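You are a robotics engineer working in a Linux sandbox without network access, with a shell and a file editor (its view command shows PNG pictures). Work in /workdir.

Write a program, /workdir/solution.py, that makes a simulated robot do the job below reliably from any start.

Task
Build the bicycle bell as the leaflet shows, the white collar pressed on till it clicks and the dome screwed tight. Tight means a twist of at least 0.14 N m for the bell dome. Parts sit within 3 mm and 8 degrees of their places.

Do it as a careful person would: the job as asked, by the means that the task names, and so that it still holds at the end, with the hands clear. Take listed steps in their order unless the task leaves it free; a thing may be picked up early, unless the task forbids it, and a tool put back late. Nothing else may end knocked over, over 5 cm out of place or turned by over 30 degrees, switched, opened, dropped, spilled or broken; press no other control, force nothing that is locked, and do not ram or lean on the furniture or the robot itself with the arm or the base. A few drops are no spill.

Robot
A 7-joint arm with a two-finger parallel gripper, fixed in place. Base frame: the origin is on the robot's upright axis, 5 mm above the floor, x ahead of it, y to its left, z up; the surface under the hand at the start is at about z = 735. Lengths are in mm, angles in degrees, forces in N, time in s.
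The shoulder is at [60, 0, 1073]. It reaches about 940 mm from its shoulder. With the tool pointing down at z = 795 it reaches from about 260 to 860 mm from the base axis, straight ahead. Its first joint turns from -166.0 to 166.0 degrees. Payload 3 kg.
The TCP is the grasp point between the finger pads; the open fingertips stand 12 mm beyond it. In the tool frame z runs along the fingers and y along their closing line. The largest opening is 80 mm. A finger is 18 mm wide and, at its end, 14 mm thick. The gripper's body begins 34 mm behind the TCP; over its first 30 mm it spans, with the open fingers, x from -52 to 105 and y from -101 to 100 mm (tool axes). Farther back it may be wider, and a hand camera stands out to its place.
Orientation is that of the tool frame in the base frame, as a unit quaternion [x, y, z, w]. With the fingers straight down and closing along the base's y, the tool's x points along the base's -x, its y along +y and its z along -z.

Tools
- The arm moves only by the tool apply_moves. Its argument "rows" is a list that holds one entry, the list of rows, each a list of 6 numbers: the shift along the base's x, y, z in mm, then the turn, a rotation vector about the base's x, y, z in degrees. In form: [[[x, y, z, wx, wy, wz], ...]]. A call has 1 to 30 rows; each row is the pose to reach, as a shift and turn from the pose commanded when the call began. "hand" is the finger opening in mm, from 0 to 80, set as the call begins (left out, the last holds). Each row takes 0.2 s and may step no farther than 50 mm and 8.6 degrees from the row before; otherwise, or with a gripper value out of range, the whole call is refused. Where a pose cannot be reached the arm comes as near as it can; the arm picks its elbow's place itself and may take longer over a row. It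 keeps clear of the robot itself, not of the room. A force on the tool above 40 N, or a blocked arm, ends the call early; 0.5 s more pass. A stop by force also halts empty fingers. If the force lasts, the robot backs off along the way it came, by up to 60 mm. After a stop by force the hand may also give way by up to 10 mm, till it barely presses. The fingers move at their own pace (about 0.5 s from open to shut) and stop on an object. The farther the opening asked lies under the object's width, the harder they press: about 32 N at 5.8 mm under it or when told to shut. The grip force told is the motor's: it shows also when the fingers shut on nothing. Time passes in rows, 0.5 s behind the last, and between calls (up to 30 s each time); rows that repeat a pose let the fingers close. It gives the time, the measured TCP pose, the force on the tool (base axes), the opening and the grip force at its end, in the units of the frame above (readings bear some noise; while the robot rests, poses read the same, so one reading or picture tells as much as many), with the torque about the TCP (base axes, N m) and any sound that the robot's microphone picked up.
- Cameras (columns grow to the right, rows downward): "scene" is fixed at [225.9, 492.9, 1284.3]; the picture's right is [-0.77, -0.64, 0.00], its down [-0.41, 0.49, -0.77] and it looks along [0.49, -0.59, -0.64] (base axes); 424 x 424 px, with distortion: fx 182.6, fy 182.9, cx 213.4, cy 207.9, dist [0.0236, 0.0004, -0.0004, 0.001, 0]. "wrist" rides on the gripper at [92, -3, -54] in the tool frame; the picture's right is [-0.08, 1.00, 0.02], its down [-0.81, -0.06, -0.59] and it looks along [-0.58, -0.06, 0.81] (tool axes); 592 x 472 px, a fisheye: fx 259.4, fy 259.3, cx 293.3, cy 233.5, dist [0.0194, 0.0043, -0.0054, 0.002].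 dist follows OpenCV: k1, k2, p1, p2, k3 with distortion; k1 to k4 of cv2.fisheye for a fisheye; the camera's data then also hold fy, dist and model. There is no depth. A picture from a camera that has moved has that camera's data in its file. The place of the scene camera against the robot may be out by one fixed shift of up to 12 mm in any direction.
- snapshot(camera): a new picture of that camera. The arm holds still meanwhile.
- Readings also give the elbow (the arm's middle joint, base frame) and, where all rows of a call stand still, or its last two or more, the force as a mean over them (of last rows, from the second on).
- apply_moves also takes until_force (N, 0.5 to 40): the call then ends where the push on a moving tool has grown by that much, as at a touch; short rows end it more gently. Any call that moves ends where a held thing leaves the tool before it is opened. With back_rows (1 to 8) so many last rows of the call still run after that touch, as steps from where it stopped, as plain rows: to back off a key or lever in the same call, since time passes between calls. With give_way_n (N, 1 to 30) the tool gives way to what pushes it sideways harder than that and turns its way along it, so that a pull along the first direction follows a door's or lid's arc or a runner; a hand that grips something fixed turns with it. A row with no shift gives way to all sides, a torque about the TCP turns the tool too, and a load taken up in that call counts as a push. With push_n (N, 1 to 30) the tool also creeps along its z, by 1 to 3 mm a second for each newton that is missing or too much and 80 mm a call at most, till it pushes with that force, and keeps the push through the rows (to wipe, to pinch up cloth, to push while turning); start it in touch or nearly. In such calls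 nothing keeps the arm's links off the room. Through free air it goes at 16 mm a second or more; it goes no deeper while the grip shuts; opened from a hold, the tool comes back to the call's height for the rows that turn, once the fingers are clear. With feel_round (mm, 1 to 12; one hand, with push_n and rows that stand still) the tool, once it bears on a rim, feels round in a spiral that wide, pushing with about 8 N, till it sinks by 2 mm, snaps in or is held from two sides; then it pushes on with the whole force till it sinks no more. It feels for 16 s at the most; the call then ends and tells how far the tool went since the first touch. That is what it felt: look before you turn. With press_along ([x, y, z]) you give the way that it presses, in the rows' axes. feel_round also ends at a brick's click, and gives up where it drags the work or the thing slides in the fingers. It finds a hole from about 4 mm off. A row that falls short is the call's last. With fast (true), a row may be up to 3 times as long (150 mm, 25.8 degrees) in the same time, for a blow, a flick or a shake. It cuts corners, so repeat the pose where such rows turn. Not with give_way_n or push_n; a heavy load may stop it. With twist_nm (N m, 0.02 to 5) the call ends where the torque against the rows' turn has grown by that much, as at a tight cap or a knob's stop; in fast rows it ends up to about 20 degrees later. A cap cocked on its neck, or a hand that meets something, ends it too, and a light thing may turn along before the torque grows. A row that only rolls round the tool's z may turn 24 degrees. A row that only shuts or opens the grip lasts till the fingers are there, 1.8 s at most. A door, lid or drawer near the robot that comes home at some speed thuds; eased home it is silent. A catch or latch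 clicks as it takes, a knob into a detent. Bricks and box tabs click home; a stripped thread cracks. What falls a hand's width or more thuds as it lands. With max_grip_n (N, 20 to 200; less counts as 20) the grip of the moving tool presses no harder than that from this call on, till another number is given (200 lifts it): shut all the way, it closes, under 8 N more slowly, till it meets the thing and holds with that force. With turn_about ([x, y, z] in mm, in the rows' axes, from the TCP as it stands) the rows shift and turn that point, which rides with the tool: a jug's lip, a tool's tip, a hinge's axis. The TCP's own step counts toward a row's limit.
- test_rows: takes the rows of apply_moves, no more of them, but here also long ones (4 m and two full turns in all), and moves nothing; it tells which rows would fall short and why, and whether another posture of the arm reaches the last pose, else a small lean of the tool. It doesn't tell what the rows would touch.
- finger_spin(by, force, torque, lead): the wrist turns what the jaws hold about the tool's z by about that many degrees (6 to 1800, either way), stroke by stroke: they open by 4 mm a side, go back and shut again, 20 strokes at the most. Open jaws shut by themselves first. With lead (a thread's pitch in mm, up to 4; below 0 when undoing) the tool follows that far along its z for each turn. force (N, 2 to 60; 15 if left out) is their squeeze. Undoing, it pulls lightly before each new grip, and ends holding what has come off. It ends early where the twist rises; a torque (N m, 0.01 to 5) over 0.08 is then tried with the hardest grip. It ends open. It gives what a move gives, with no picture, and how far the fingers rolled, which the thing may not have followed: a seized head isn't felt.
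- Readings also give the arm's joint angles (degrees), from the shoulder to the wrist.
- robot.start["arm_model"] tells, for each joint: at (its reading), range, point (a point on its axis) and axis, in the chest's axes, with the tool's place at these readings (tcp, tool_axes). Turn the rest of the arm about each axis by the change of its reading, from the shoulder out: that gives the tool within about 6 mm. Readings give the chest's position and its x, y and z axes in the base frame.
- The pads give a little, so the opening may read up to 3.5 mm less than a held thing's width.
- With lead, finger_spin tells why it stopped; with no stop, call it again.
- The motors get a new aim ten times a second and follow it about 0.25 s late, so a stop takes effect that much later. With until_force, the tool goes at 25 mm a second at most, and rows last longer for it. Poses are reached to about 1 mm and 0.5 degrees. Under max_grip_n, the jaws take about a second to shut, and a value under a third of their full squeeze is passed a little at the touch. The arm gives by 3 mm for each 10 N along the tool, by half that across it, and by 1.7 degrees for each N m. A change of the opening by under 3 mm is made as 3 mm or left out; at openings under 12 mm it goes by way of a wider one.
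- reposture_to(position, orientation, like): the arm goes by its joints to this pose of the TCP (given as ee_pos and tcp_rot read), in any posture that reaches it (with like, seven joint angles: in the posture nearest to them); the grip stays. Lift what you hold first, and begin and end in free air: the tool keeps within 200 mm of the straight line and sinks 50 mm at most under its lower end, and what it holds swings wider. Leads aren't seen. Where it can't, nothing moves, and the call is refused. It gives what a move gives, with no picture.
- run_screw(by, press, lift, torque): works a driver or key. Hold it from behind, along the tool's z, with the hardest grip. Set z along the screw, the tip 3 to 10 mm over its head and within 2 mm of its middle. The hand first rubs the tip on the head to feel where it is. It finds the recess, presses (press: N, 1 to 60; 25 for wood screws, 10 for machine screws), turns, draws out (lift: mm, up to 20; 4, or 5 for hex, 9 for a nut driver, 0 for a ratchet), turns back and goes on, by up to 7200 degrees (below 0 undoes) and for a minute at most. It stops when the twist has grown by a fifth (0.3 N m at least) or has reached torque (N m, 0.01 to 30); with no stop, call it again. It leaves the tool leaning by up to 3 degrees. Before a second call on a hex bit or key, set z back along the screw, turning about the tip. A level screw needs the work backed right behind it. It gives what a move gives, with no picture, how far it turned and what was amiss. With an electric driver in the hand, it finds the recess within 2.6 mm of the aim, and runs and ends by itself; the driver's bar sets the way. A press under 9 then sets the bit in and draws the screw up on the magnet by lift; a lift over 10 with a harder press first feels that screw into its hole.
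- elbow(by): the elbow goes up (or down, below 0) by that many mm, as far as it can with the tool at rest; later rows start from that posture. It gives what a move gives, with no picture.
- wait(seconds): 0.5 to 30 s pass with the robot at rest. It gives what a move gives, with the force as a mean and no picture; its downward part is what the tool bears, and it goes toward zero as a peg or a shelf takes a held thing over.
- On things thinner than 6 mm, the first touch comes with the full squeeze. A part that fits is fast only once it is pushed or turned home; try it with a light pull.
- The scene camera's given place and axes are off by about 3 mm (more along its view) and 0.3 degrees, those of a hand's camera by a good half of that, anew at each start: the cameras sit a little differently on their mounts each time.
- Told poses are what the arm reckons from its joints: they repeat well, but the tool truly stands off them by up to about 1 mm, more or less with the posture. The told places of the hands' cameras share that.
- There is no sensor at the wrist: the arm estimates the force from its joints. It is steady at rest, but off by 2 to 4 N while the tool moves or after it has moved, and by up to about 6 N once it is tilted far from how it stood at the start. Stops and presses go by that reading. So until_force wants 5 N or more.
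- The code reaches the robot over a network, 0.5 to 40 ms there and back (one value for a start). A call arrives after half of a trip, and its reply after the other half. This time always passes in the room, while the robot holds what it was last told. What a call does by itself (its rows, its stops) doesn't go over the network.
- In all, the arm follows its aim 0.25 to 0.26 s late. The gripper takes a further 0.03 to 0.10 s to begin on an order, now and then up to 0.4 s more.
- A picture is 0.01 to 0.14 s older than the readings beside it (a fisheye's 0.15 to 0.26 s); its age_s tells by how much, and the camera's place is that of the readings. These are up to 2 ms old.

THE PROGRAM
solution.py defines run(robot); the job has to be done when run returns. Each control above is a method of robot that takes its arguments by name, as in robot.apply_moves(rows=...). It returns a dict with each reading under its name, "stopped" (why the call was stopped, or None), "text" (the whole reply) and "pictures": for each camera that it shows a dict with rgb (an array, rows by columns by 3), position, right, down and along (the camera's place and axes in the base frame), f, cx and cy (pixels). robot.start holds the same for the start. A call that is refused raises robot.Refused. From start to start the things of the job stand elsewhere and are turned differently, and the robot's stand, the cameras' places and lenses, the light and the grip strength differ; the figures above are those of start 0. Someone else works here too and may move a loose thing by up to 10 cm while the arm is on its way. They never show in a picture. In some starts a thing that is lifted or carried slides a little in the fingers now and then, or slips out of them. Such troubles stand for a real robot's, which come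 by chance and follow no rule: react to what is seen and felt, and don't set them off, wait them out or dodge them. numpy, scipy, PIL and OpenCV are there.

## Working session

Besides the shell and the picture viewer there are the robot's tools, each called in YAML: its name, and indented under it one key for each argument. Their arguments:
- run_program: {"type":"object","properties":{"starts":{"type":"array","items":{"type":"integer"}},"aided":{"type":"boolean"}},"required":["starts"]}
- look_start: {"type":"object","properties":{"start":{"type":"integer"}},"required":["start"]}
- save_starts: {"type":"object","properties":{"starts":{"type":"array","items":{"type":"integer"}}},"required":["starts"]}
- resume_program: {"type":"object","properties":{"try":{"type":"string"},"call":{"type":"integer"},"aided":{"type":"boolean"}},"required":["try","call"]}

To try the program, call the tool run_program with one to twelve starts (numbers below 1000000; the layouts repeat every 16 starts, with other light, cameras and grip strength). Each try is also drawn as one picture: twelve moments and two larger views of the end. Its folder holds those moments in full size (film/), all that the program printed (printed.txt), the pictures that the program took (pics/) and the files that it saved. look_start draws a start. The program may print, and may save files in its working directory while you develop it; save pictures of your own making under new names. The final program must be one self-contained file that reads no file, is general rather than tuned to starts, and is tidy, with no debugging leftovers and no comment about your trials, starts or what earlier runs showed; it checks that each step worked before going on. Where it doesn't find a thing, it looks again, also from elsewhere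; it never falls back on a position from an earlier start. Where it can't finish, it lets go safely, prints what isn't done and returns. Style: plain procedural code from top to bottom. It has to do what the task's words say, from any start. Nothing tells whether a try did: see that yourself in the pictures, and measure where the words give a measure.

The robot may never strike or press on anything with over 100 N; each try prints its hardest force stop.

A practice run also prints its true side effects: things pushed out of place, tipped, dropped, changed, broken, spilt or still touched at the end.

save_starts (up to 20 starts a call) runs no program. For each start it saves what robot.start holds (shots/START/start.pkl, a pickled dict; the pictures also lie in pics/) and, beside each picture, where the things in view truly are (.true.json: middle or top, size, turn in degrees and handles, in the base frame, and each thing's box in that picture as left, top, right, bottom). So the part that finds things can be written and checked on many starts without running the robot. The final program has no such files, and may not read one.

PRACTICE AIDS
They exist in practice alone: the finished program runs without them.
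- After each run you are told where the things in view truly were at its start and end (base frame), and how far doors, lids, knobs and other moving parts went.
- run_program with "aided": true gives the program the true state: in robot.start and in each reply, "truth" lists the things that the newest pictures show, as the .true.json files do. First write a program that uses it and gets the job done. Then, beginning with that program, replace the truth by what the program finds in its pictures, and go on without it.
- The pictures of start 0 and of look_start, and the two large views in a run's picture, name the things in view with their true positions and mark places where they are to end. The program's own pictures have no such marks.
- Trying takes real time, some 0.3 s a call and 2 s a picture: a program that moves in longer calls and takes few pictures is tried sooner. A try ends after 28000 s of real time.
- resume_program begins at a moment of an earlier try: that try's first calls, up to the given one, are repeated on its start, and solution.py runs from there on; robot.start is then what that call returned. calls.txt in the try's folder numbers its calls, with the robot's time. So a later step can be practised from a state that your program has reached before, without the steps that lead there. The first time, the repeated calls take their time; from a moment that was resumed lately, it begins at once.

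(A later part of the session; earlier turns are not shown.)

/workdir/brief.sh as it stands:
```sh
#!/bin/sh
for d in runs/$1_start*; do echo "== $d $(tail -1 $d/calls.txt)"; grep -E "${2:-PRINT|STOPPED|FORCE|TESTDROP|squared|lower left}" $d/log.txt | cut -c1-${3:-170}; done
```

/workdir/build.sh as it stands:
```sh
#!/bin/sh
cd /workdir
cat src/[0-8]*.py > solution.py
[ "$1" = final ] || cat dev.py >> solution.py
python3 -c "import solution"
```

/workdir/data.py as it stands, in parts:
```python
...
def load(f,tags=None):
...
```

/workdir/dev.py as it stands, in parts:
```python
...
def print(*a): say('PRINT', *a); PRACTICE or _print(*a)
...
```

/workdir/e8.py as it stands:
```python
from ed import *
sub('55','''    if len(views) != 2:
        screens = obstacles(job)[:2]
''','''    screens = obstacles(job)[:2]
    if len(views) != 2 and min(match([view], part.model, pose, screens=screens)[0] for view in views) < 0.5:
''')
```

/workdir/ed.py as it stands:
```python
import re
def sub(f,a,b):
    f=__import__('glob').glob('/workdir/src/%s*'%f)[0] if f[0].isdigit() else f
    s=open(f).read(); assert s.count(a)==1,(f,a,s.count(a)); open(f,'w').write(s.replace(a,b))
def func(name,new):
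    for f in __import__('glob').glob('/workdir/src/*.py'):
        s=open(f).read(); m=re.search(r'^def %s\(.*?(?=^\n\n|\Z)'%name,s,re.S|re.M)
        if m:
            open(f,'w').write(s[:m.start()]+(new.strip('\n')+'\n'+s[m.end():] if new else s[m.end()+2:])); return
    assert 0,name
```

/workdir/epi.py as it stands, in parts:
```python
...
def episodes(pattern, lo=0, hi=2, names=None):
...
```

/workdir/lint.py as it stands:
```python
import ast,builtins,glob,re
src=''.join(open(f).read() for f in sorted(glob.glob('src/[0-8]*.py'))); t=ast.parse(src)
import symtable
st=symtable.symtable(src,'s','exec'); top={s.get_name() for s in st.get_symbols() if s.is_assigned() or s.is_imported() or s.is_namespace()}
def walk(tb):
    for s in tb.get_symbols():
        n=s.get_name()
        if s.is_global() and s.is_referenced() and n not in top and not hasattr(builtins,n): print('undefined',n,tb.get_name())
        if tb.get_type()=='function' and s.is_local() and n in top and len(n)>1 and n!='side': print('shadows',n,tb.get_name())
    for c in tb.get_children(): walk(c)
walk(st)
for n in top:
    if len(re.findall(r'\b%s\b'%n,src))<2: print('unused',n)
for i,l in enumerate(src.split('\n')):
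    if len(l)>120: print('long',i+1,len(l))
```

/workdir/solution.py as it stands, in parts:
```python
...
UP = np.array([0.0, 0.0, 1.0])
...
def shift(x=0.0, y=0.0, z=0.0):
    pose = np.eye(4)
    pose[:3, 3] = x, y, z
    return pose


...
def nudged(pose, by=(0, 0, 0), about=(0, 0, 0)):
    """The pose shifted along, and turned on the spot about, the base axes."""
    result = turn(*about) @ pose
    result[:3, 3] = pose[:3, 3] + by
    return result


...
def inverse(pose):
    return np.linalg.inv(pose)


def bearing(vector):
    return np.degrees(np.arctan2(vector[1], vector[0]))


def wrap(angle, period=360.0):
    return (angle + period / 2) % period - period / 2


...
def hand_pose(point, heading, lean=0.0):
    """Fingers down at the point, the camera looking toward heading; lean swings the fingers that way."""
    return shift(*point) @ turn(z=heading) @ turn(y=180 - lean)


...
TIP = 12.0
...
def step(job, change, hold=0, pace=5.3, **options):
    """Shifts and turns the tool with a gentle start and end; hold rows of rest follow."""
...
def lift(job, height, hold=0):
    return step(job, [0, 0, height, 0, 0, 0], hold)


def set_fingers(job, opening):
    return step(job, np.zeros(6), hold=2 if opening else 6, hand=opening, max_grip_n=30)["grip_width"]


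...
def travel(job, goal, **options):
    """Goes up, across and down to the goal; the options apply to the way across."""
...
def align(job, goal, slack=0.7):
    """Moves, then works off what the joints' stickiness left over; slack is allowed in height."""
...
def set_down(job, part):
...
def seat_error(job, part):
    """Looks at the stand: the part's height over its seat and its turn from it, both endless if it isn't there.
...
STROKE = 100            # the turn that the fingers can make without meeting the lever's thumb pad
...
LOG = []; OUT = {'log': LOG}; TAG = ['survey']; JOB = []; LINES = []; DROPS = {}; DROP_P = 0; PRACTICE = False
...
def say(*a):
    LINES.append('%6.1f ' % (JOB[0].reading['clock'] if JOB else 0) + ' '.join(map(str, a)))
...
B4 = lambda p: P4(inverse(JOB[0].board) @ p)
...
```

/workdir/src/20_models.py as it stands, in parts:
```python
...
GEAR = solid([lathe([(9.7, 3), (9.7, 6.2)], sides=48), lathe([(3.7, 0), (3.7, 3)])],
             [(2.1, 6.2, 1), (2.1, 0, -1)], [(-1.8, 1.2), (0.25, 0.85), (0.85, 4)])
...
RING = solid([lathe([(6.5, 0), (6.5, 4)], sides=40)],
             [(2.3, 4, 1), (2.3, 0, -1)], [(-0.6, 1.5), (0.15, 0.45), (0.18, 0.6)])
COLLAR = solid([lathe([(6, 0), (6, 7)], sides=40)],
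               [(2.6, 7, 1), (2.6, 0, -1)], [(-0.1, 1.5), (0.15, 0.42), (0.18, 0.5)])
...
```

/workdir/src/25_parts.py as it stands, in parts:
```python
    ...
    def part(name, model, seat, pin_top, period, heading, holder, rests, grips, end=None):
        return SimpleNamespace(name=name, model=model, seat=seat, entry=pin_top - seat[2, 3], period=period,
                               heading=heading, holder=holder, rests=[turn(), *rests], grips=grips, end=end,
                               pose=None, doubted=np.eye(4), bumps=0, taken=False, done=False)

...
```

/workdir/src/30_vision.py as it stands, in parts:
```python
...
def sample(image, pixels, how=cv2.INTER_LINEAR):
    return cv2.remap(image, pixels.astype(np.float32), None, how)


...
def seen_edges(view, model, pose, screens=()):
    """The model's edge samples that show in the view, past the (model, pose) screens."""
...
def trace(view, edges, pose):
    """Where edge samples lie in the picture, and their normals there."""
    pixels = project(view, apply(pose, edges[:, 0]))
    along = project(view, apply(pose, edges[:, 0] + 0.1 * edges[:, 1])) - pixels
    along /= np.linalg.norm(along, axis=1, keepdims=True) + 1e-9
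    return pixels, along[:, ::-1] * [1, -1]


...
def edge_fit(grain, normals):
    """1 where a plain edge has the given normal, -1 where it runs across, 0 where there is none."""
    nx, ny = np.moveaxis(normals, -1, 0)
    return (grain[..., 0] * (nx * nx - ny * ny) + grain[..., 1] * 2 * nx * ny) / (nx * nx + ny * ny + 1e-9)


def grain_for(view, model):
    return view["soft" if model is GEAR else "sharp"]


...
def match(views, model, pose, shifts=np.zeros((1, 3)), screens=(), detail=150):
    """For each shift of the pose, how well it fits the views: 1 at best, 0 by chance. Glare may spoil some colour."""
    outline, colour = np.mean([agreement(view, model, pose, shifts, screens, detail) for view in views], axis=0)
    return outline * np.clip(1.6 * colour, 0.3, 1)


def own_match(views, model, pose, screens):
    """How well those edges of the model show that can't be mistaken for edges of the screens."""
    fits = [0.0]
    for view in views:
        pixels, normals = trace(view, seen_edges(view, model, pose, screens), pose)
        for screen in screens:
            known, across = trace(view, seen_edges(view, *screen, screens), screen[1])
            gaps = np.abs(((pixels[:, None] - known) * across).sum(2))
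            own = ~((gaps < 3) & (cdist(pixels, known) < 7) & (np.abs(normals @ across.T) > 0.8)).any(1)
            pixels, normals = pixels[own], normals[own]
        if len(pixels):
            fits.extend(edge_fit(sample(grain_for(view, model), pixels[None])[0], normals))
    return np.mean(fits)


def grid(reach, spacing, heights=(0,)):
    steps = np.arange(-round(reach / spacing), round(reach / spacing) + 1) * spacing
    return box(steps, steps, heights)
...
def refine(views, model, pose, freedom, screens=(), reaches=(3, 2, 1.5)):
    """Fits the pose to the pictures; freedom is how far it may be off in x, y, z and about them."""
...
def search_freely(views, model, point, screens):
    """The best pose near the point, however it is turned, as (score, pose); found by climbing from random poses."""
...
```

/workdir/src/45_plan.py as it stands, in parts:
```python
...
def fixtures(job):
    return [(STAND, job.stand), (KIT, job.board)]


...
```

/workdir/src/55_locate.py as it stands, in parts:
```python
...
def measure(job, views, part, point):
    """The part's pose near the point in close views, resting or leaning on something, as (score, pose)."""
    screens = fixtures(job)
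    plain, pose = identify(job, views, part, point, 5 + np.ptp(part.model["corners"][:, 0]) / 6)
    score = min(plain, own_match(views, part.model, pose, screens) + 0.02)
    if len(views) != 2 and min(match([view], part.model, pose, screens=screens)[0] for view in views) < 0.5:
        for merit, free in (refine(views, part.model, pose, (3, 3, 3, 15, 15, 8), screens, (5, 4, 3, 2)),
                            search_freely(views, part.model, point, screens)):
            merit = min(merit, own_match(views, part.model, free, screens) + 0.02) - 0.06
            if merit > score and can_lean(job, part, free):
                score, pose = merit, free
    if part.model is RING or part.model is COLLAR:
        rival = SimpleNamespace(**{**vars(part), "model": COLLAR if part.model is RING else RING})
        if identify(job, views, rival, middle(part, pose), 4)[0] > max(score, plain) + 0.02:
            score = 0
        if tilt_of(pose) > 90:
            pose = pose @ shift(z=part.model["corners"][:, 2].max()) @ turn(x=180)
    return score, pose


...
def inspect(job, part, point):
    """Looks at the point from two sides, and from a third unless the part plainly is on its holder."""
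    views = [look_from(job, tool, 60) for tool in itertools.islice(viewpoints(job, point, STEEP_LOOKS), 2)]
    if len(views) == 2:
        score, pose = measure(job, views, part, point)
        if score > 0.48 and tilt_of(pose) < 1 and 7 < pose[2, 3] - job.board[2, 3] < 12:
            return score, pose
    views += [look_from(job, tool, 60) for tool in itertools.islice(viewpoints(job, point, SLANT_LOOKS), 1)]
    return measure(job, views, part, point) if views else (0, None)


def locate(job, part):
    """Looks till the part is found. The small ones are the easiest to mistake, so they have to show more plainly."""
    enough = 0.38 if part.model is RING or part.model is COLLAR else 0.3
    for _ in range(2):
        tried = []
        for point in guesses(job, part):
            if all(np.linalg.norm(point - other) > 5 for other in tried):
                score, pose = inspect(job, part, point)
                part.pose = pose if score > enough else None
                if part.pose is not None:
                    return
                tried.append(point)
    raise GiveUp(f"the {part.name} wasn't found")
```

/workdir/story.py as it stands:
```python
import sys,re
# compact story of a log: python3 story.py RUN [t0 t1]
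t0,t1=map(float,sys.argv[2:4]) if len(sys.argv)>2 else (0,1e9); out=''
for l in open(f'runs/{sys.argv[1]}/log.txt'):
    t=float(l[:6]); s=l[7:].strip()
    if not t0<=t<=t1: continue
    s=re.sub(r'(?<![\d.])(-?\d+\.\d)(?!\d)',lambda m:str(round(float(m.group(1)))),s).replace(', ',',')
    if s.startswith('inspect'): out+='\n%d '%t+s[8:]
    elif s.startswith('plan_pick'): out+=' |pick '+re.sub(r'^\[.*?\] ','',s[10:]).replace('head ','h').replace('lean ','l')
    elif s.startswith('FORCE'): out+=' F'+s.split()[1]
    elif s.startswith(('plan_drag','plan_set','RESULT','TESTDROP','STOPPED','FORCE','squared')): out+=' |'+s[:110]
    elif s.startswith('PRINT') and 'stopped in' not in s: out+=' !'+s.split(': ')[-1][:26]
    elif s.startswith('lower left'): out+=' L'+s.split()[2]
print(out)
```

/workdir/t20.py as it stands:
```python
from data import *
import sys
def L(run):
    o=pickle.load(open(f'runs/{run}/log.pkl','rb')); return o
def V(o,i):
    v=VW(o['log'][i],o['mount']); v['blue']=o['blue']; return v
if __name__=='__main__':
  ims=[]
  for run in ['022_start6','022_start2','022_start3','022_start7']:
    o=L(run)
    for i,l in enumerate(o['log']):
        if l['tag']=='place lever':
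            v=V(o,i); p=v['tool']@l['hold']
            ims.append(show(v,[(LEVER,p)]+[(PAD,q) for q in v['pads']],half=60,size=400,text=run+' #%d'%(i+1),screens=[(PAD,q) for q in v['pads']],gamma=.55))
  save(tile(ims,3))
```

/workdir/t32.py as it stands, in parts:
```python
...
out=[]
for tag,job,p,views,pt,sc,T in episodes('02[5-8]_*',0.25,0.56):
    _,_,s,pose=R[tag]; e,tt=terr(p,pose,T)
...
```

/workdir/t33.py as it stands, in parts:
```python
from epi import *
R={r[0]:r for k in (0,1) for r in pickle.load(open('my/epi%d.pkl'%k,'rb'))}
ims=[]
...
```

View /workdir/my/a.png

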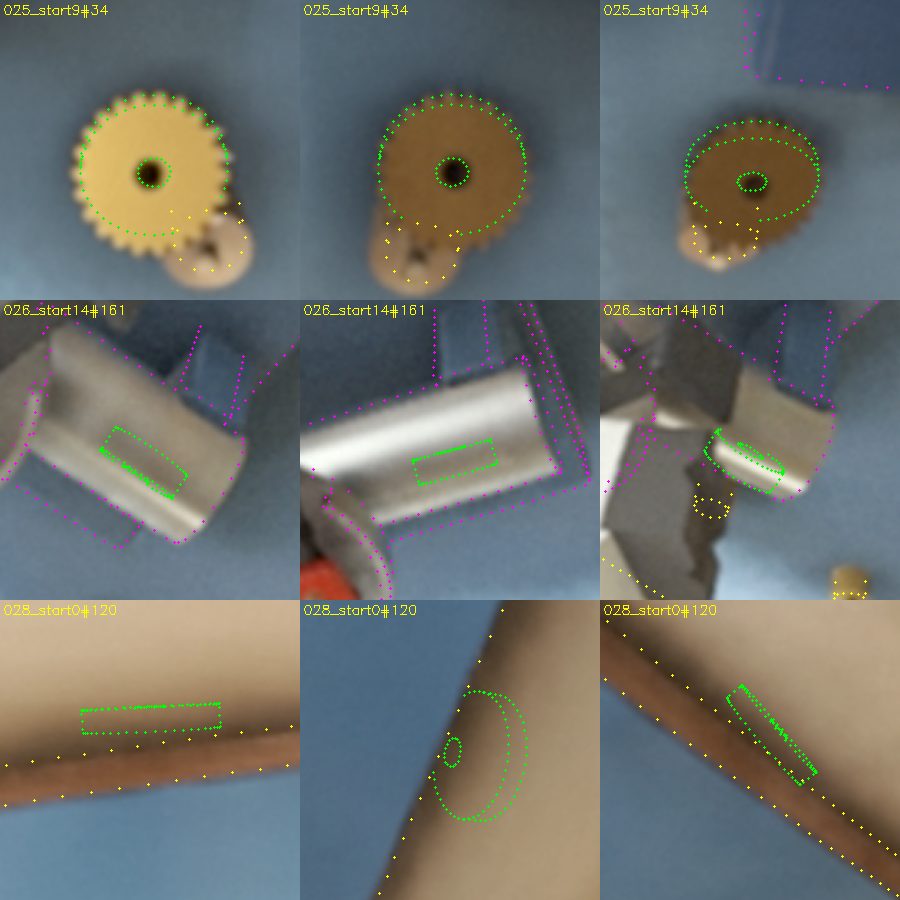

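```bash
cd /workdir && cat > e11.py <<'E'
from ed import *
func('own_match','''
def own_match(views, model, pose, screens):
    """How well those edges show that can't be mistaken for the screens', with edges of all directions counted alike."""
    total, weight = 0.0, 0.1
    for view in views:
        pixels, normals = trace(view, seen_edges(view, model, pose, screens), pose)
        for screen in screens:
            known, across = trace(view, seen_edges(view, *screen, screens), screen[1])
            gaps = np.abs(((pixels[:, None] - known) * across).sum(2))
            own = ~((gaps < 3) & (cdist(pixels, known) < 7) & (np.abs(normals @ across.T) > 0.8)).any(1)
            pixels, normals = pixels[own], normals[own]
        if len(pixels):
            weights = 1 / (5 + (np.abs(normals @ normals.T) > 0.9).sum(1))
            total += weights @ edge_fit(sample(grain_for(view, model), pixels[None])[0], normals)
            weight += weights.sum()
    return total / weight
''')
sub('55','''    if len(views) != 2 and min(match([view], part.model, pose, screens=screens)[0] for view in views) < 0.5:
        for merit, free in (refine(views, part.model, pose, (3, 3, 3, 15, 15, 8), screens, (5, 4, 3, 2)),
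                            search_freely(views, part.model, point, screens)):
''','''    if len(views) != 2:
        fits = [refine(views, part.model, pose, (3, 3, 3, 15, 15, 8), screens, (5, 4, 3, 2))]
        if min(match([view], part.model, pose, screens=screens)[0] for view in views) < 0.5 + 0.2 * (part.model is GEAR):
            fits.append(search_freely(views, part.model, point, screens))
        for merit, free in fits:
''')
E
python3 e11.py && ./build.sh && python3 lint.py; cat > t35.py <<'E'
from epi import *
R={r[0]:r for k in (0,1) for r in pickle.load(open('my/epi%d.pkl'%k,'rb'))}
D={}
for tag,job,p,views,pt,sc,T in episodes('02[5-8]_*',0.1,2):
    _,name,s,pose,sc,e,tt,n=R[tag]
    if s>.22: D.setdefault((name[-4:],e<6),[]).append((round(min(s,own_match(views,p.model,pose,fixtures(job))+.02),2),round(s,2),tag.replace('_start','_')))
for k in sorted(D):
    x=sorted(D[k],reverse=not k[1]); print(k[0],k[1],len(x),' '.join('%.2f(%.2f %s)'%y for y in x[:6]))
E
OMP_NUM_THREADS=1 python3 t35.py
```

```text
unused run
long 1027 121
 arm True 54 0.34(0.36 028_0#179) 0.34(0.37 028_0#234) 0.41(0.42 026_13#56) 0.41(0.45 028_0#156) 0.42(0.42 028_0#256) 0.44(0.44 028_0#201)
dome False 1 0.60(0.60 026_14#250)
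dome True 38 0.47(0.47 026_14#244) 0.58(0.58 027_12#92) 0.59(0.59 027_12#99) 0.60(0.60 027_0#209) 0.62(0.62 026_12#97) 0.63(0.63 028_0#289)
ever True 42 0.40(0.48 025_8#9) 0.43(0.43 028_10#25) 0.45(0.45 027_10#15) 0.45(0.50 027_12#15) 0.45(0.51 026_12#9) 0.46(0.51 025_12#9)
gear False 2 0.15(0.23 028_0#114) 0.08(0.35 028_0#120)
gear True 62 0.31(0.34 028_0#75) 0.31(0.35 028_0#124) 0.33(0.34 028_0#149) 0.33(0.34 028_0#83) 0.65(0.65 027_9#41) 0.67(0.67 025_9#22)
llar False 2 0.12(0.29 027_10#256) 0.12(0.24 027_10#295)
llar True 29 0.32(0.32 027_10#288) 0.33(0.33 027_10#222) 0.59(0.59 028_0#268) 0.80(0.80 026_13#65) 0.83(0.83 027_12#85) 0.83(0.83 027_9#125)
ring False 16 0.37(0.37 027_10#155) 0.35(0.35 027_10#95) 0.35(0.35 027_10#65) 0.34(0.34 027_10#126) 0.29(0.52 026_14#161) 0.28(0.45 026_14#143)
ring True 49 0.54(0.54 027_0#190) 0.60(0.60 027_10#165) 0.60(0.60 028_9#99) 0.62(0.63 028_9#75) 0.63(0.63 027_0#182) 0.64(0.64 025_12#36)
```

```bash
cd /workdir && cat > e12.py <<'E'
from ed import *
sub('55','''        fits = [refine(views, part.model, pose, (3, 3, 3, 15, 15, 8), screens, (5, 4, 3, 2))]
        if min(match([view], part.model, pose, screens=screens)[0] for view in views) < 0.5 + 0.2 * (part.model is GEAR):
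            fits.append(search_freely(views, part.model, point, screens))
        for merit, free in fits:
''','''        for merit, free in (refine(views, part.model, pose, (3, 3, 3, 15, 15, 8), screens, (5, 4, 3, 2)),
                            search_freely(views, part.model, point, screens)):
''')
sub('55','enough = 0.38 if part.model is RING or part.model is COLLAR else 0.3','enough = 0.41 if part.model is RING or part.model is COLLAR else 0.27')
sub('55','score > 0.48 and tilt_of','score > 0.44 and tilt_of')
E
python3 e12.py && ./build.sh && python3 lint.py
```

```text
unused run
```

run_program:
  starts: [28,23,18,30,59,19]
  aided: true

```text
start 28: the program ran to its end; ended at 994 s after 684 calls; force stops 0; side effects: none; picture: runs/029_start28/film.png
truly, at the start (base frame, mm): thumb lever middle [705.0, 260.0, 775.0], turned -64.0 degrees; gear wheel middle [790.0, 196.0, 773.0], turned -99.0 degrees; striker arm middle [802.0, 258.0, 778.0], turned -64.0 degrees; striker ring middle [644.0, 10.0, 773.0], turned 78.0 degrees; bell dome middle [751.0, -137.0, 772.0], turned -165.0 degrees; folded blue t-shirt middle [555.0, -340.0, 801.0], turned -102.0 degrees; folded blue t-shirt middle [557.0, -339.0, 780.0], turned -100.0 degrees; folded blue t-shirt middle [559.0, -347.0, 759.0], turned -103.0 degrees; bell stand middle [729.0, 102.0, 804.0], turned -102.0 degrees
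truly, at the end (base frame, mm): thumb lever middle [722.0, 121.0, 829.0], turned -101.0 degrees; bell dome middle [730.0, 101.0, 839.0], turned -151.0 degrees; bell stand middle [730.0, 101.0, 804.0], turned -102.0 degrees; bell kit board middle [720.0, 104.0, 773.0], turned -102.0 degrees; bell leaflet middle [949.0, 56.0, 881.0], turned -102.0 degrees
dome: tight at 0.42 N m
The bell is built.

start 23: the program ran to its end; ended at 1592 s after 977 calls; force stops 0; side effects: none; picture: runs/029_start23/film.png
truly, at the start (base frame, mm): thumb lever middle [715.0, 302.0, 770.0], turned -140.0 degrees; gear wheel middle [811.0, 237.0, 768.0], turned -105.0 degrees; striker arm middle [817.0, 299.0, 773.0], turned 80.0 degrees; striker ring middle [682.0, -20.0, 768.0], turned 85.0 degrees; bell dome middle [740.0, -68.0, 767.0], turned -165.0 degrees; bell stand middle [762.0, 136.0, 800.0], turned -95.0 degrees; bell kit board middle [752.0, 137.0, 768.0], turned -95.0 degrees
truly, at the end (base frame, mm): thumb lever middle [753.0, 156.0, 824.0], turned -99.0 degrees; bell dome middle [762.0, 137.0, 834.0], turned 124.0 degrees; bell stand middle [762.0, 137.0, 800.0], turned -95.0 degrees; bell kit board middle [752.0, 137.0, 768.0], turned -95.0 degrees; bell leaflet middle [985.0, 115.0, 877.0], turned -95.0 degrees
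lever: it left the fingers
lever: it left the fingers
lever: it has to be put down and taken another way
lever: it left the fingers
lever: it has to be put down and taken another way
lever: it has to be put down and taken another way
lever: it left the fingers
dome: tight at 0.45 N m
The bell is built.

start 18: the program ran to its end; ended at 1005 s after 692 calls; force stops 0; side effects: none; picture: runs/029_start18/film.png
truly, at the start (base frame, mm): thumb lever middle [597.0, 533.0, 758.0], turned 2.0 degrees; gear wheel middle [709.0, 478.0, 756.0], turned 81.0 degrees; striker arm middle [701.0, 540.0, 761.0], turned 115.0 degrees; bell dome middle [696.0, 191.0, 755.0], turned 152.0 degrees; bell stand middle [684.0, 368.0, 787.0], turned -82.0 degrees; bell kit board middle [674.0, 367.0, 755.0], turned -82.0 degrees
truly, at the end (base frame, mm): thumb lever middle [671.0, 384.0, 812.0], turned -80.0 degrees; bell dome middle [685.0, 368.0, 822.0], turned -136.0 degrees; bell stand middle [685.0, 368.0, 787.0], turned -82.0 degrees; bell kit board middle [675.0, 367.0, 755.0], turned -82.0 degrees; bell leaflet middle [907.0, 399.0, 864.0], turned -82.0 degrees
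dome: tight at 0.34 N m
The bell is built.

start 30: the program ran to its end; ended at 1021 s after 700 calls; force stops 0; side effects: none; picture: runs/029_start30/film.png
truly, at the start (base frame, mm): thumb lever middle [584.0, 485.0, 763.0], turned 79.0 degrees; gear wheel middle [702.0, 451.0, 761.0], turned -89.0 degrees; striker arm middle [694.0, 513.0, 766.0], turned -6.0 degrees; bell dome middle [751.0, 195.0, 760.0], turned -81.0 degrees; bell stand middle [675.0, 341.0, 792.0], turned -83.0 degrees; bell kit board middle [665.0, 340.0, 761.0], turned -83.0 degrees
truly, at the end (base frame, mm): thumb lever middle [662.0, 357.0, 817.0], turned -83.0 degrees; bell dome middle [675.0, 341.0, 827.0], turned -69.0 degrees; bell stand middle [675.0, 341.0, 792.0], turned -83.0 degrees; bell kit board middle [665.0, 340.0, 761.0], turned -83.0 degrees; bell leaflet middle [898.0, 369.0, 869.0], turned -83.0 degrees
dome: tight at 0.38 N m
The bell is built.

start 59: the program ran to its end; ended at 1070 s after 747 calls; force stops 0; side effects: none; picture: runs/029_start59/film.png
truly, at the start (base frame, mm): thumb lever middle [532.0, 466.0, 774.0], turned -122.0 degrees; gear wheel middle [644.0, 434.0, 772.0], turned -78.0 degrees; striker arm middle [630.0, 495.0, 777.0], turned -107.0 degrees; bell dome middle [732.0, 149.0, 771.0], turned -141.0 degrees; bell stand middle [629.0, 323.0, 803.0], turned -77.0 degrees; bell kit board middle [619.0, 321.0, 772.0], turned -77.0 degrees
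truly, at the end (base frame, mm): thumb lever middle [615.0, 337.0, 828.0], turned -77.0 degrees; bell dome middle [630.0, 322.0, 838.0], turned -122.0 degrees; bell stand middle [630.0, 322.0, 803.0], turned -77.0 degrees; bell kit board middle [619.0, 321.0, 772.0], turned -77.0 degrees; bell leaflet middle [866.0, 314.0, 880.0], turned -76.0 degrees
gear: it left the fingers
dome: it left the fingers
dome: tight at 0.44 N m
The bell is built.

start 19: the program ran to its end; ended at 1027 s after 709 calls; force stops 0; side effects: none; picture: runs/029_start19/film.png
truly, at the start (base frame, mm): thumb lever middle [564.0, 549.0, 757.0], turned -128.0 degrees; gear wheel middle [673.0, 505.0, 755.0], turned -85.0 degrees; striker arm middle [665.0, 567.0, 760.0], turned 156.0 degrees; bell dome middle [654.0, 207.0, 754.0], turned 152.0 degrees; bell stand middle [645.0, 396.0, 786.0], turned -83.0 degrees; bell kit board middle [635.0, 395.0, 754.0], turned -83.0 degrees
truly, at the end (base frame, mm): thumb lever middle [632.0, 413.0, 811.0], turned -81.0 degrees; bell dome middle [646.0, 397.0, 821.0], turned 96.0 degrees; bell stand middle [646.0, 397.0, 786.0], turned -83.0 degrees; bell kit board middle [636.0, 395.0, 754.0], turned -83.0 degrees; bell leaflet middle [873.0, 423.0, 863.0], turned -82.0 degrees
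right ring: it isn't where it was a moment ago
dome: the hand met something
dome: it left the fingers
dome: tight at 0.39 N m
The bell is built.
```

```bash
cd /workdir && python3 story.py 029_start23 0 900 | cut -c1-360; python3 story.py 029_start19 330 900 | cut -c1-360; ./brief.sh 029 "seat (lever|gear|striker|left|right|collar)" 62 | sed 's/ #.*//; s/^ *[0-9.]* seat//' | tr '\n' ';' | sed 's/==/\n==/g; s/  */ /g'
```

```text
57 lever 0.64 [-153,-52,8,16,0] #9 [([-160,-51,14],-45,0)] |pick h16 l0 ((-4,4,1,9,2),18) |STOPPED stopped in row 5: the held thing left the tool; the commanded pose is  place lever at [-91,-28,116] !it left the fingers
133 lever 0.50 [-113,-44,0,66,0] #16 [([-116,-49,6],6,0)] |pick h66 l0 ((-4,4,1,9,2),13) |STOPPED stopped in row 6: the held thing left the tool; the commanded pose is  place lever at [-114,-47,116] !it left the fingers
233 lever 0.50 [-112,4,9,43,91] #23 [([-120,4,7],43,90)] |pick h-47 l7 ((-6,2,0,50,4),60) !it has to be put down and  |plan_set_down [-95,-97,14] head -180 lean -45 [-90,-103,7,-90,39] L0
352 lever 0.60 [-91,-102,0,-90,0] #29 [([-88,-95,6],-152,0)] |pick h90 l0 ((-4,4,1,9,2),18) |STOPPED stopped in row 9: the held thing left the tool; the commanded pose is  place lever at [-62,-60,117] !it left the fingers
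429 lever 0.62 [-64,-72,0,-10,0] #36 [([-70,-69,6],-71,0)] |pick h80 l0 ((-6,2,0,50,4),60) !it has to be put down and  |plan_set_down [90,-97,14] head 90 lean 0 [96,-97,1,0,0]
512 lever 0.10 [105,-78,7,20,169] #42 [([109,-73,6],-64,0)]
560 lever 0.64 [115,-74,0,-2,0] #46 [([109,-73,6],-64,0)] |pick h88 l0 ((-6,2,0,50,4),60) !it has to be put down and  |plan_set_down [90,-97,13] head 90 lean 0 [96,-97,1,0,0] |STOPPED stopped in row 6: the held thing left the tool; the commanded pose is  set_down lever at [90,-97,21] !it left the fingers
643 lever 0.63 [118,-100,0,0,0] #53 [([111,-98,6],-61,0)] |pick h-0 l0 ((-4,4,1,9,2),18)
730 gear 0.81 [-104,50,9,95,0] #59 [([-104,50,12],-10,0)] |pick h105 l0 ((0,5,1,20,3),28)
803 striker arm 0.64 [-168,50,9,175,0] #65 [([-166,51,17],175,0)] |pick h85 l14 ((0,9,0,43,4),52)
882 left ring 0.78 [163,-55,10,95,0] #71 [([109,-54,12],-16,0),([164,-54,12],-180,0)] |pick h165 l0 ((0,2,1,13,4),22)

378 right ring 0.63 [108,-53,10,83,0] #35 [([108,-54,12],174,0),([-15,12,74],159,1)] |pick h-167 l0 ((0,2,1,13,4),22) !it isn't where it was a mo
418 right ring 0.70 [108,-53,10,83,0] #40 [([108,-54,12],174,0),([-15,12,74],159,1)] |pick h-167 l0 ((0,2,1,13,4),22)
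484 collar 0.93 [101,51,10,83,0] #46 [([101,51,13],90,0)] |pick h173 l0 ((0,4,1,12,3),21)
619 dome 0.62 [189,-3,0,83,0] #58 [([190,-3,11],-125,0)] |pick h163 l0 ((0,5,1,58,4),67) [10 7] F[-8,-8,6] F[-7,-9,6] L7 !the hand met something |plan_set_down [90,-97,14] head 90 lean 0 [90,-97,1,10,0] |STOPPED stopped in row 3: the held thing left the tool; the commanded pose is  set_down dome at [-1,13,113] !it left the fingers

== runs/029_start18 692 1004.6 s apply_moves; lever 0.49 [-0.84 2.64]; gear 0.74 [-0.25 0. ]; striker arm 0.59 [-0.14 1.1 ]; left ring 0.67 [-0.26 -1.18]; striker arm 0.56 [-0.11 0.43]; right ring 0.61 [-0.22 -1.45]; collar 0.72 [1.43 0. ]; right ring 0.68 [-0.59 0.74]; lever 0.39 [-0.87 3.19];
== runs/029_start19 709 1026.7 s apply_moves; lever 0.45 [-0.44 2.97]; gear 0.71 [-0.65 0. ]; striker arm 0.59 [-0.17 -3.01]; left ring 0.60 [-0.61 -1.29]; striker arm 0.55 [ 0.09 -2.7 ]; striker arm 0.54 [ 0.37 -2.98]; right ring 0.71 [-0.82 1.29]; collar 0.78 [1.15 0. ]; right ring 0.69 [-0.27 -0.31]; lever 0.38 [-0.21 0.07];
== runs/029_start23 977 1591.5 s apply_moves; lever 0.01 [inf inf]; lever 0.02 [inf inf]; lever 0.01 [inf inf]; lever 0.01 [inf inf]; lever 0.01 [inf inf]; lever 0.01 [inf inf]; lever 0.51 [-0.38 -3.12]; gear 0.79 [0.06 0. ]; striker arm 0.62 [-0.07 0.23]; left ring 0.61 [-0.35 0.5 ]; striker arm 0.52 [-1.86 0.03]; right ring 0.68 [-0.43 -3.03]; collar 0.68 [1.63 0. ]; right ring 0.65 [-0.44 -3.47]; lever 0.46 [-0.31 -3.24];
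== runs/029_start28 684 994.3 s apply_moves; lever 0.52 [-0.55 -3.74]; lever 0.50 [-0.52 -0.49]; gear 0.73 [-0.33 0. ]; striker arm 0.58 [0.38 1.82]; left ring 0.59 [-0.46 0.64]; striker arm 0.51 [-0.7 0.63]; right ring 0.67 [0. 1.66]; collar 0.68 [1.9 0. ]; right ring 0.61 [0.09 1.47]; lever 0.48 [-0.6 -0.22];
== runs/029_start30 700 1021.2 s apply_moves; lever 0.46 [-1.09 -0.55]; gear 0.76 [-0.59 0. ]; striker arm 0.62 [-1.32 -2.27]; left ring 0.59 [-0.86 2. ]; striker arm 0.55 [-0.44 0.24]; right ring 0.67 [-0.32 1.85]; collar 0.74 [1.54 0. ]; right ring 0.60 [-0.09 1.18]; lever 0.38 [-0.75 -0.26];
== runs/029_start59 747 1069.6 s apply_moves; lever 0.44 [-0.32 -0.33]; gear 0.06 [inf inf]; gear 0.71 [0.5 0. ]; striker arm 0.58 [-0.25 -0.67]; left ring 0.60 [-0.69 2.92]; striker arm 0.54 [-0.35 1.1 ]; right ring 0.61 [-0.35 -1.32]; collar 0.73 [1.58 0. ]; right ring 0.56 [ 0.18 -2.8 ]; lever 0.37 [-0.39 -0.47];
```

```bash
cd /workdir && awk '$1>615 && $1<720' runs/029_start19/log.txt | cut -c1-200; cat mv.py; python3 mv.py runs/029_start19 625 680 | cut -c1-150
```

```text
 619.6 inspect dome 0.62 [189.3, -2.8, 0.0, 83.2, 0.0] #58 [([189.6, -2.9, 11.0], -125, 0)]
 619.6  plan_pick [189.3, -2.8, 13.2] head 163 lean 0 ((0, 5, 1, 58, 3.8), 67) [9.6 7.2]
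 640.1  pregrasp 0.66 [0. 0. 0.]
 647.3  grip 57.1 [-0.3, 0.0, 13.3, -99.8, 179.8]
 655.2  stand 0.53 [0.4, 11.2, 0.0, -0.9, 0.0]
 655.2  hold 0.74 0.74 [-0.3, 0.0, 13.3, -99.8, 179.8] ('[0.7, 10.9, 83.7] head 106 lean 0', 0.0)
 667.7 FORCE [-8.3, -7.5, 5.7] place dome [0.2, 11.2, 90.9]
 669.5 FORCE [-7.3, -8.7, 5.6] place dome [0.1, 11.3, 90.9]
 672.3  lower left 6.7 [-4.4, -4.3, -0.4] place dome
 677.8 PRINT dome: the hand met something
 677.8  plan_set_down [90.0, -97.0, 14.2] head 90 lean 0 [90.0, -96.7, 0.9, 9.8, 0.2]
 677.8 STOPPED stopped in row 3: the held thing left the tool; the commanded pose is  set_down dome at [-1.2, 12.8, 112.8]
 678.9 PRINT dome: it left the fingers
 683.4  stand 0.61 [1.3, 11.4, 0.0, 0.2, 0.0]
 690.0  stand 0.56 [0.1, 11.3, 0.0, -0.1, 0.0]
 690.0 seat dome 0.74 [-0.61  0.  ] #62 [([-0.0, 11.8, 81.0], 178, 0)]
 696.6  stand 0.59 [1.3, 11.5, 0.0, 0.2, 0.0]
 703.2  stand 0.59 [-0.1, 11.3, 0.0, -0.0, 0.0]
 703.2 seat dome 0.73 [-0.61  0.  ] #64 [([-0.0, 11.8, 81.0], 178, 0)]
import pickle,sys,numpy as np
np.set_printoptions(suppress=True,precision=1,linewidth=200)
o=pickle.load(open(sys.argv[1]+'/log.pkl','rb'))
B=np.linalg.inv(o['board'])
for c,t,row,p,f,tq,g in o['moves']:
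    if float(sys.argv[2])<=c<=float(sys.argv[3]): print(round(c,1),t,np.array(row),(B@[*p,1])[:3],f,tq,g)
630.0 go_over dome [ 0.   0.  74.5  0.   0.   0. ] [172.7  -8.3 116.9] [-0.2, -0.1, -1.6] [-0.2, -0.02, -0.12] 60.2
632.3 go_over dome [ 0.   0.   0.   0.   0.  43.6] [172.8  -8.3 117.5] [0.5, 0.8, -0.6] [-0.32, -0.08, 0.09] 67.3
637.0 go_over dome [  7.4 -15.7  -0.9   0.1   0.3 108.6] [189.2  -2.8 116.1] [0.4, 0.8, -0.9] [-0.36, -0.01, 0.01] 67.3
638.6 go_over dome [  0.   -0.1 -65.9   0.2  -0.3   0.1] [189.   -2.5  49.8] [-0.4, -0.1, -1.5] [-0.19, -0.05, 0.18] 67.3
642.3 pick dome [ -0.3  -0.4 -34.    0.    0.2  -0.2] [189.5  -2.9  16. ] [0.7, 0.8, -1.0] [-0.29, 0.15, 0.1] 67.3
643.2 pick dome [-0.  -0.  -1.1  0.   0.   0. ] [189.7  -3.   15.1] [0.5, 1.3, -0.4] [-0.35, 0.16, 0.1] 67.3
644.1 pick dome [-0.  -0.  -1.1  0.   0.   0. ] [189.5  -3.   14.1] [0.5, 0.9, -0.2] [-0.3, 0.17, 0.09] 67.3
645.0 pick dome [-0.  -0.  -0.9  0.   0.   0. ] [189.6  -2.7  13.2] [0.1, 1.4, 0.3] [-0.35, 0.13, 0.1] 67.3
647.3 pick dome [0. 0. 0. 0. 0. 0.] [189.6  -2.7  13.3] [0.1, 1.3, 0.5] [-0.35, 0.13, 0.1] 57.1
648.2 pick dome [0. 0. 3. 0. 0. 0.] [189.4  -2.8  16.2] [0.2, 1.3, -1.5] [-0.37, 0.04, 0.06] 57.1
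649.3 pick dome [9.6 7.2 0.  0.  0.  0. ] [183.5   7.1  16.1] [-0.4, 0.8, -1.6] [-0.47, -0.15, 0.0] 57.1
651.0 place dome [  0.    0.  100.6   0.    0.    0. ] [183.1   7.8 117.3] [0.1, -0.1, -1.3] [-0.06, -0.02, 0.07] 57.1
653.7 place dome [-18.6 181.4  -0.6  -0.   -0.  -57.7] [  1.4  10.5 115.9] [0.7, -0.3, -1.1] [-0.14, 0.01, 0.13] 57.1
657.5 place dome [ -0.2   0.4 -25.7   0.1  -0.   -1.2] [ 1.1 10.3 89.7] [-0.1, 0.5, -1.7] [-0.23, -0.06, 0.21] 56.4
658.9 place dome [ 0.4  0.6  0.4 -0.2  0.1 -0.3] [ 1.  10.4 90. ] [-3.0, -2.2, -1.9] [-0.17, -0.15, 0.23] 56.1
660.2 place dome [ 0.3  0.5  0.2  0.1 -0.1  0.2] [ 1.  10.4 90. ] [-3.1, -2.2, -1.9] [-0.2, -0.15, 0.23] 56.1
661.5 place dome [ 0.3  0.5  0.2  0.1 -0.1  0.2] [ 1.  10.4 90.2] [-5.2, -3.9, -2.0] [-0.24, -0.09, 0.17] 56.1
662.8 place dome [ 0.3  0.5 -0.  -0.  -0.1 -0.3] [ 1.  10.5 90.2] [-5.1, -3.8, -2.0] [-0.25, -0.08, 0.17] 56.1
664.1 place dome [ 0.3  0.5 -0.  -0.  -0.1 -0.3] [ 0.5 10.9 90.9] [-5.2, -5.7, -0.8] [-0.32, 0.03, 0.14] 55.8
665.0 place dome [-0.  -0.  -1.1  0.   0.   0. ] [ 0.4 10.9 90.9] [-5.3, -7.6, 0.3] [-0.32, 0.04, 0.16] 55.8
665.9 place dome [-0.  -0.  -1.1  0.   0.   0. ] [ 0.4 10.9 90.9] [-4.4, -6.6, 2.8] [-0.34, 0.04, 0.14] 55.8
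666.8 place dome [-0.  -0.  -1.1  0.   0.   0. ] [ 0.4 10.9 90.9] [-5.2, -7.1, 4.8] [-0.36, 0.04, 0.14] 55.8
667.7 place dome [0.  0.1 0.  0.  0.  0. ] [ 0.3 10.9 90.9] [-5.0, -6.9, 4.6] [-0.36, 0.02, 0.15] 55.8
668.6 place dome [0.8 0.1 0.  0.  0.  0. ] [ 0.2 11.2 90.9] [-8.3, -7.5, 5.7] [-0.41, 0.04, 0.15] 55.8
669.5 place dome [-1.3  0.1  0.   0.   0.   0. ] [ 0.2 11.2 90.9] [-5.1, -6.7, 4.7] [-0.41, 0.02, 0.15] 55.8
670.5 place dome [0.8 0.8 0.  0.  0.  0. ] [ 0.1 11.3 90.9] [-7.3, -8.7, 5.6] [-0.41, 0.02, 0.14] 55.8
671.4 place dome [ 0.1 -1.5  0.   0.   0.   0. ] [ 0.1 11.3 90.9] [-6.6, -5.8, 5.0] [-0.44, 0.01, 0.13] 55.8
672.3 place dome [0.  0.  2.8 0.  0.  0. ] [ 0.  11.4 90.9] [-4.4, -4.3, -0.4] [-0.4, -0.03, 0.14] 55.8
673.7 place dome [0. 0. 3. 0. 0. 0.] [ 0.1 11.9 92.3] [-2.6, -3.7, -3.0] [-0.37, 0.03, 0.14] 55.1
675.2 place dome [ 0.1 -0.1 -2.1  0.   0.2  0.3] [ 0.1 11.9 92.3] [-2.3, -3.2, -0.5] [-0.23, -0.01, 0.11] 55.1
676.5 place dome [ 0.1 -0.  -1.7  0.   0.2 -0.1] [-0.  11.9 92.3] [-6.1, -6.4, 3.9] [-0.25, 0.05, 0.11] 55.1
677.8 place dome [ 0.1 -0.1 -1.7  0.   0.2 -0.1] [-0.  12.  92.4] [-6.1, -5.1, 6.2] [-0.4, -0.06, 0.11] 55.1
678.9 set_down dome [ 0.   0.  24.4  0.   0.   0. ] [ -1.2  12.8 112.8] [1.1, 0.2, -1.0] [-0.14, 0.04, -0.07] 34.3
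679.8 seat_error dome [0. 0. 4. 0. 0. 0.] [ -1.2  12.8 116.6] [0.8, 0.7, -1.8] [-0.17, 0.04, -0.12] 2.0
```

```bash
cd /workdir && ./build.sh && cat >> solution.py <<'E'
_clear = clear_away
def clear_away(job, dome):
    seat_error(job, dome)
    tool = dome.pose @ hand_pose((0, 0, TIP + 2.5), dome.heading - STROKE)
    travel(job, tool, hand=67)
    for k in range(17):
        align(job, tool)
        set_fingers(job, 0)
        step(job, [0, 0, 0.22, 0, 0, STROKE], pace=8)
        if k >= 14:
            r = lift(job, 3, hold=2); say('PULL', r['force'], r['grip_width'])
            if r['force'][2] > -4.5: break
        set_fingers(job, 67)
        step(job, [0, 0, 0, 0, 0, -STROKE], pace=11)
        tool = nudged(tool, 0.22 * UP)
    job.hold, job.width, dome.done = inverse(job.tool) @ dome.pose, 58, False
    job.hold[2, 3] = TIP + 2.5
    lift(job, 30, hold=1)
    set_down(job, dome)
    for p in job.parts[:6]: seat_error(job, p)
    say('TRUTH', [(t['name'], B4(shift(*t['centre']))[:3], round(wrap(t['yaw'] - bearing(job.stand[:, 0])), 1), t['tilt']) for t in LOG[-1]['truth']])
E
```

```text
(no output)
```

run_program:
  starts: [21,24]
  aided: true

```text
start 21: the program ran to its end; ended at 1325 s after 869 calls; force stops 0; side effects: none; picture: runs/030_start21/film.png
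truly, at the start (base frame, mm): thumb lever middle [425.0, 595.0, 764.0], turned -90.0 degrees; gear wheel middle [538.0, 627.0, 762.0], turned -31.0 degrees; striker arm middle [493.0, 672.0, 767.0], turned 163.0 degrees; bell dome middle [697.0, 421.0, 761.0], turned -159.0 degrees
truly, at the end (base frame, mm): thumb lever middle [562.0, 529.0, 818.0], turned -49.0 degrees; gear wheel middle [592.0, 534.0, 815.0], turned -46.0 degrees; striker arm middle [582.0, 524.0, 820.0], turned 134.0 degrees; striker ring middle [593.0, 513.0, 824.0], turned 142.0 degrees; striker ring middle [570.0, 536.0, 824.0], turned -35.0 degrees; retaining collar middle [582.0, 524.0, 826.0], turned 49.0 degrees; bell dome middle [570.0, 385.0, 761.0], turned -75.0 degrees; bell stand middle [582.0, 524.0, 793.0], turned -46.0 degrees; bell kit board middle [576.0, 517.0, 762.0], turned -45.0 degrees; bell leaflet middle [743.0, 682.0, 871.0], turned -45.0 degrees
dome: tight at 0.36 N m
The bell is built.

start 24: the program ran to its end; ended at 1428 s after 940 calls; force stops 0; side effects: none; picture: runs/030_start24/film.png
truly, at the start (base frame, mm): thumb lever middle [425.0, 560.0, 760.0], turned 39.0 degrees; gear wheel middle [537.0, 580.0, 758.0], turned -49.0 degrees; striker arm middle [493.0, 625.0, 763.0], turned 54.0 degrees; bell dome middle [695.0, 348.0, 757.0], turned -15.0 degrees; bell stand middle [581.0, 477.0, 789.0], turned -46.0 degrees; bell kit board middle [574.0, 470.0, 757.0], turned -46.0 degrees
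truly, at the end (base frame, mm): thumb lever middle [561.0, 481.0, 814.0], turned -46.0 degrees; gear wheel middle [592.0, 486.0, 811.0], turned -66.0 degrees; striker arm middle [582.0, 476.0, 816.0], turned -46.0 degrees; striker ring middle [592.0, 465.0, 820.0], turned -18.0 degrees; striker ring middle [571.0, 487.0, 820.0], turned -32.0 degrees; retaining collar middle [581.0, 476.0, 821.0], turned 49.0 degrees; bell dome middle [566.0, 337.0, 757.0], turned 3.0 degrees; bell stand middle [581.0, 476.0, 789.0], turned -46.0 degrees; bell kit board middle [574.0, 470.0, 757.0], turned -46.0 degrees; bell leaflet middle [780.0, 603.0, 866.0], turned -47.0 degrees; bicycle bell middle [830.0, 816.0, 782.0], turned 95.0 degrees
dome: it left the fingers
dome: it has to be put down and taken another way
dome: tight at 0.39 N m
The bell is built.
```

```bash
cd /workdir && ./brief.sh 030 "seat (gear|striker|collar)|TRUTH|PULL" 620 | sed 's/striker //g; s/  */ /g'; python3 story.py 030_start24 600 900 | cut -c1-360
```

```text
== runs/030_start21 869 1325.3 s snapshot
 190.6 seat gear 0.73 [-0.48 0. ] #19 [([0.4, 24.3, 65.5], -1, 0)]
 279.9 seat arm 0.61 [-1.11 -0.84] #25 [([0.5, 10.1, 70.5], 179, 0)]
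 361.0 seat arm 0.57 [-1.46 -0.04] #33 [([0.5, 10.1, 70.5], 179, 2)]
 509.7 seat collar 0.73 [1.49 0. ] #45 [([0.5, 10.1, 77.5], 95, 0)]
1227.2 PULL [-0.4, 0.0, -0.5] 56.8
1269.6 seat gear 0.70 [-0.06 0. ] #71 [([-0.3, 23.5, 65.5], -1, 0)]
1282.7 seat arm 0.41 [-1.34 0.1 ] #73 [([-0.2, 9.4, 70.5], 179, 0)]
1325.3 seat collar 0.77 [0.07 0. ] #79 [([-0.2, 9.4, 76.5], 94, 0)]
1325.3 TRUTH [('thumb lever', [-17.8, -1.3, 68.5], np.float64(-4.0), 0), ('gear wheel', [-0.3, 23.5, 65.5], np.float64(-1.0), 0), ('arm', [-0.2, 9.4, 70.5], np.float64(179.0), 0), ('ring', [15.3, 9.5, 74.5], np.float64(-173.0), 0), ('ring', [-17.2, 9.3, 74.5], np.float64(10.0), 0), ('retaining collar', [-0.2, 9.4, 76.5], np.float64(94.0), 0), ('bell dome', [90.3, -96.8, 11.5], np.float64(-30.0), 0), ('bell stand', [-0.2, 9.4, 43.5], np.float64(-1.0), 0), ('bell kit board', [0.6, 0.2, 12.5], np.float64(-0.0), 0), ('bell leaflet', [0.4, 235.0, 121.5], np.float64(-0.0), 0)]
== runs/030_start24 940 1428.3 s snapshot
 182.3 seat gear 0.75 [-0.42 0. ] #19 [([-0.9, 25.3, 65.8], -20, 0)]
 270.7 seat arm 0.61 [-1.79 0.02] #25 [([-0.6, 11.1, 70.8], -1, 0)]
 360.7 seat arm 0.59 [-0.39 2.69] #33 [([-0.6, 11.1, 70.8], 0, 3)]
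 506.9 seat collar 0.76 [1.36 0. ] #45 [([-0.6, 11.1, 77.8], 95, 0)]
1330.1 PULL [1.2, -1.8, 0.5] 56.8
1372.5 seat gear 0.69 [0.3 0. ] #84 [([0.5, 25.3, 65.8], -20, 0)]
1385.7 seat arm 0.40 [-1.85 -0.14] #86 [([0.8, 11.1, 70.8], 0, 0)]
1428.3 seat collar 0.77 [0.11 0. ] #92 [([0.1, 10.4, 75.8], 95, 0)]
1428.3 TRUTH [('thumb lever', [-17.4, -0.5, 68.8], np.float64(0.5), 0), ('gear wheel', [0.5, 25.3, 65.8], np.float64(-19.5), 0), ('arm', [0.8, 11.1, 70.8], np.float64(0.5), 0), ('ring', [15.6, 10.7, 74.8], np.float64(28.5), 0), ('ring', [-14.8, 10.8, 74.8], np.float64(14.5), 0), ('retaining collar', [0.1, 10.4, 75.8], np.float64(95.5), 0), ('bell dome', [89.9, -96.7, 11.8], np.float64(49.5), 0), ('bell stand', [0.1, 10.4, 43.8], np.float64(0.5), 0), ('bell kit board', [-0.4, 1.2, 11.8], np.float64(0.5), 0), ('bell leaflet', [46.5, 241.9, 120.8], np.float64(-0.5), 0), ('bicycle bell', [-72.
 |STOPPED stopped in row 6: the held thing left the tool; the commanded pose is  place dome at [30,10,117] !it left the fingers
659 dome 0.57 [200,-15,18,-82,35] #60 [([192,-15,27],-7,37)] |pick h-1 l0 ((0,5,1,58,4),67) !it has to be put down and  |plan_set_down [90,-97,15] head 0 lean -30 [86,-97,3,-80,5]
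743 dome 0.73 [85,-97,0,46,0] #66 [([84,-97,12],-6,0)] |pick h96 l0 ((0,5,1,58,4),67)
```

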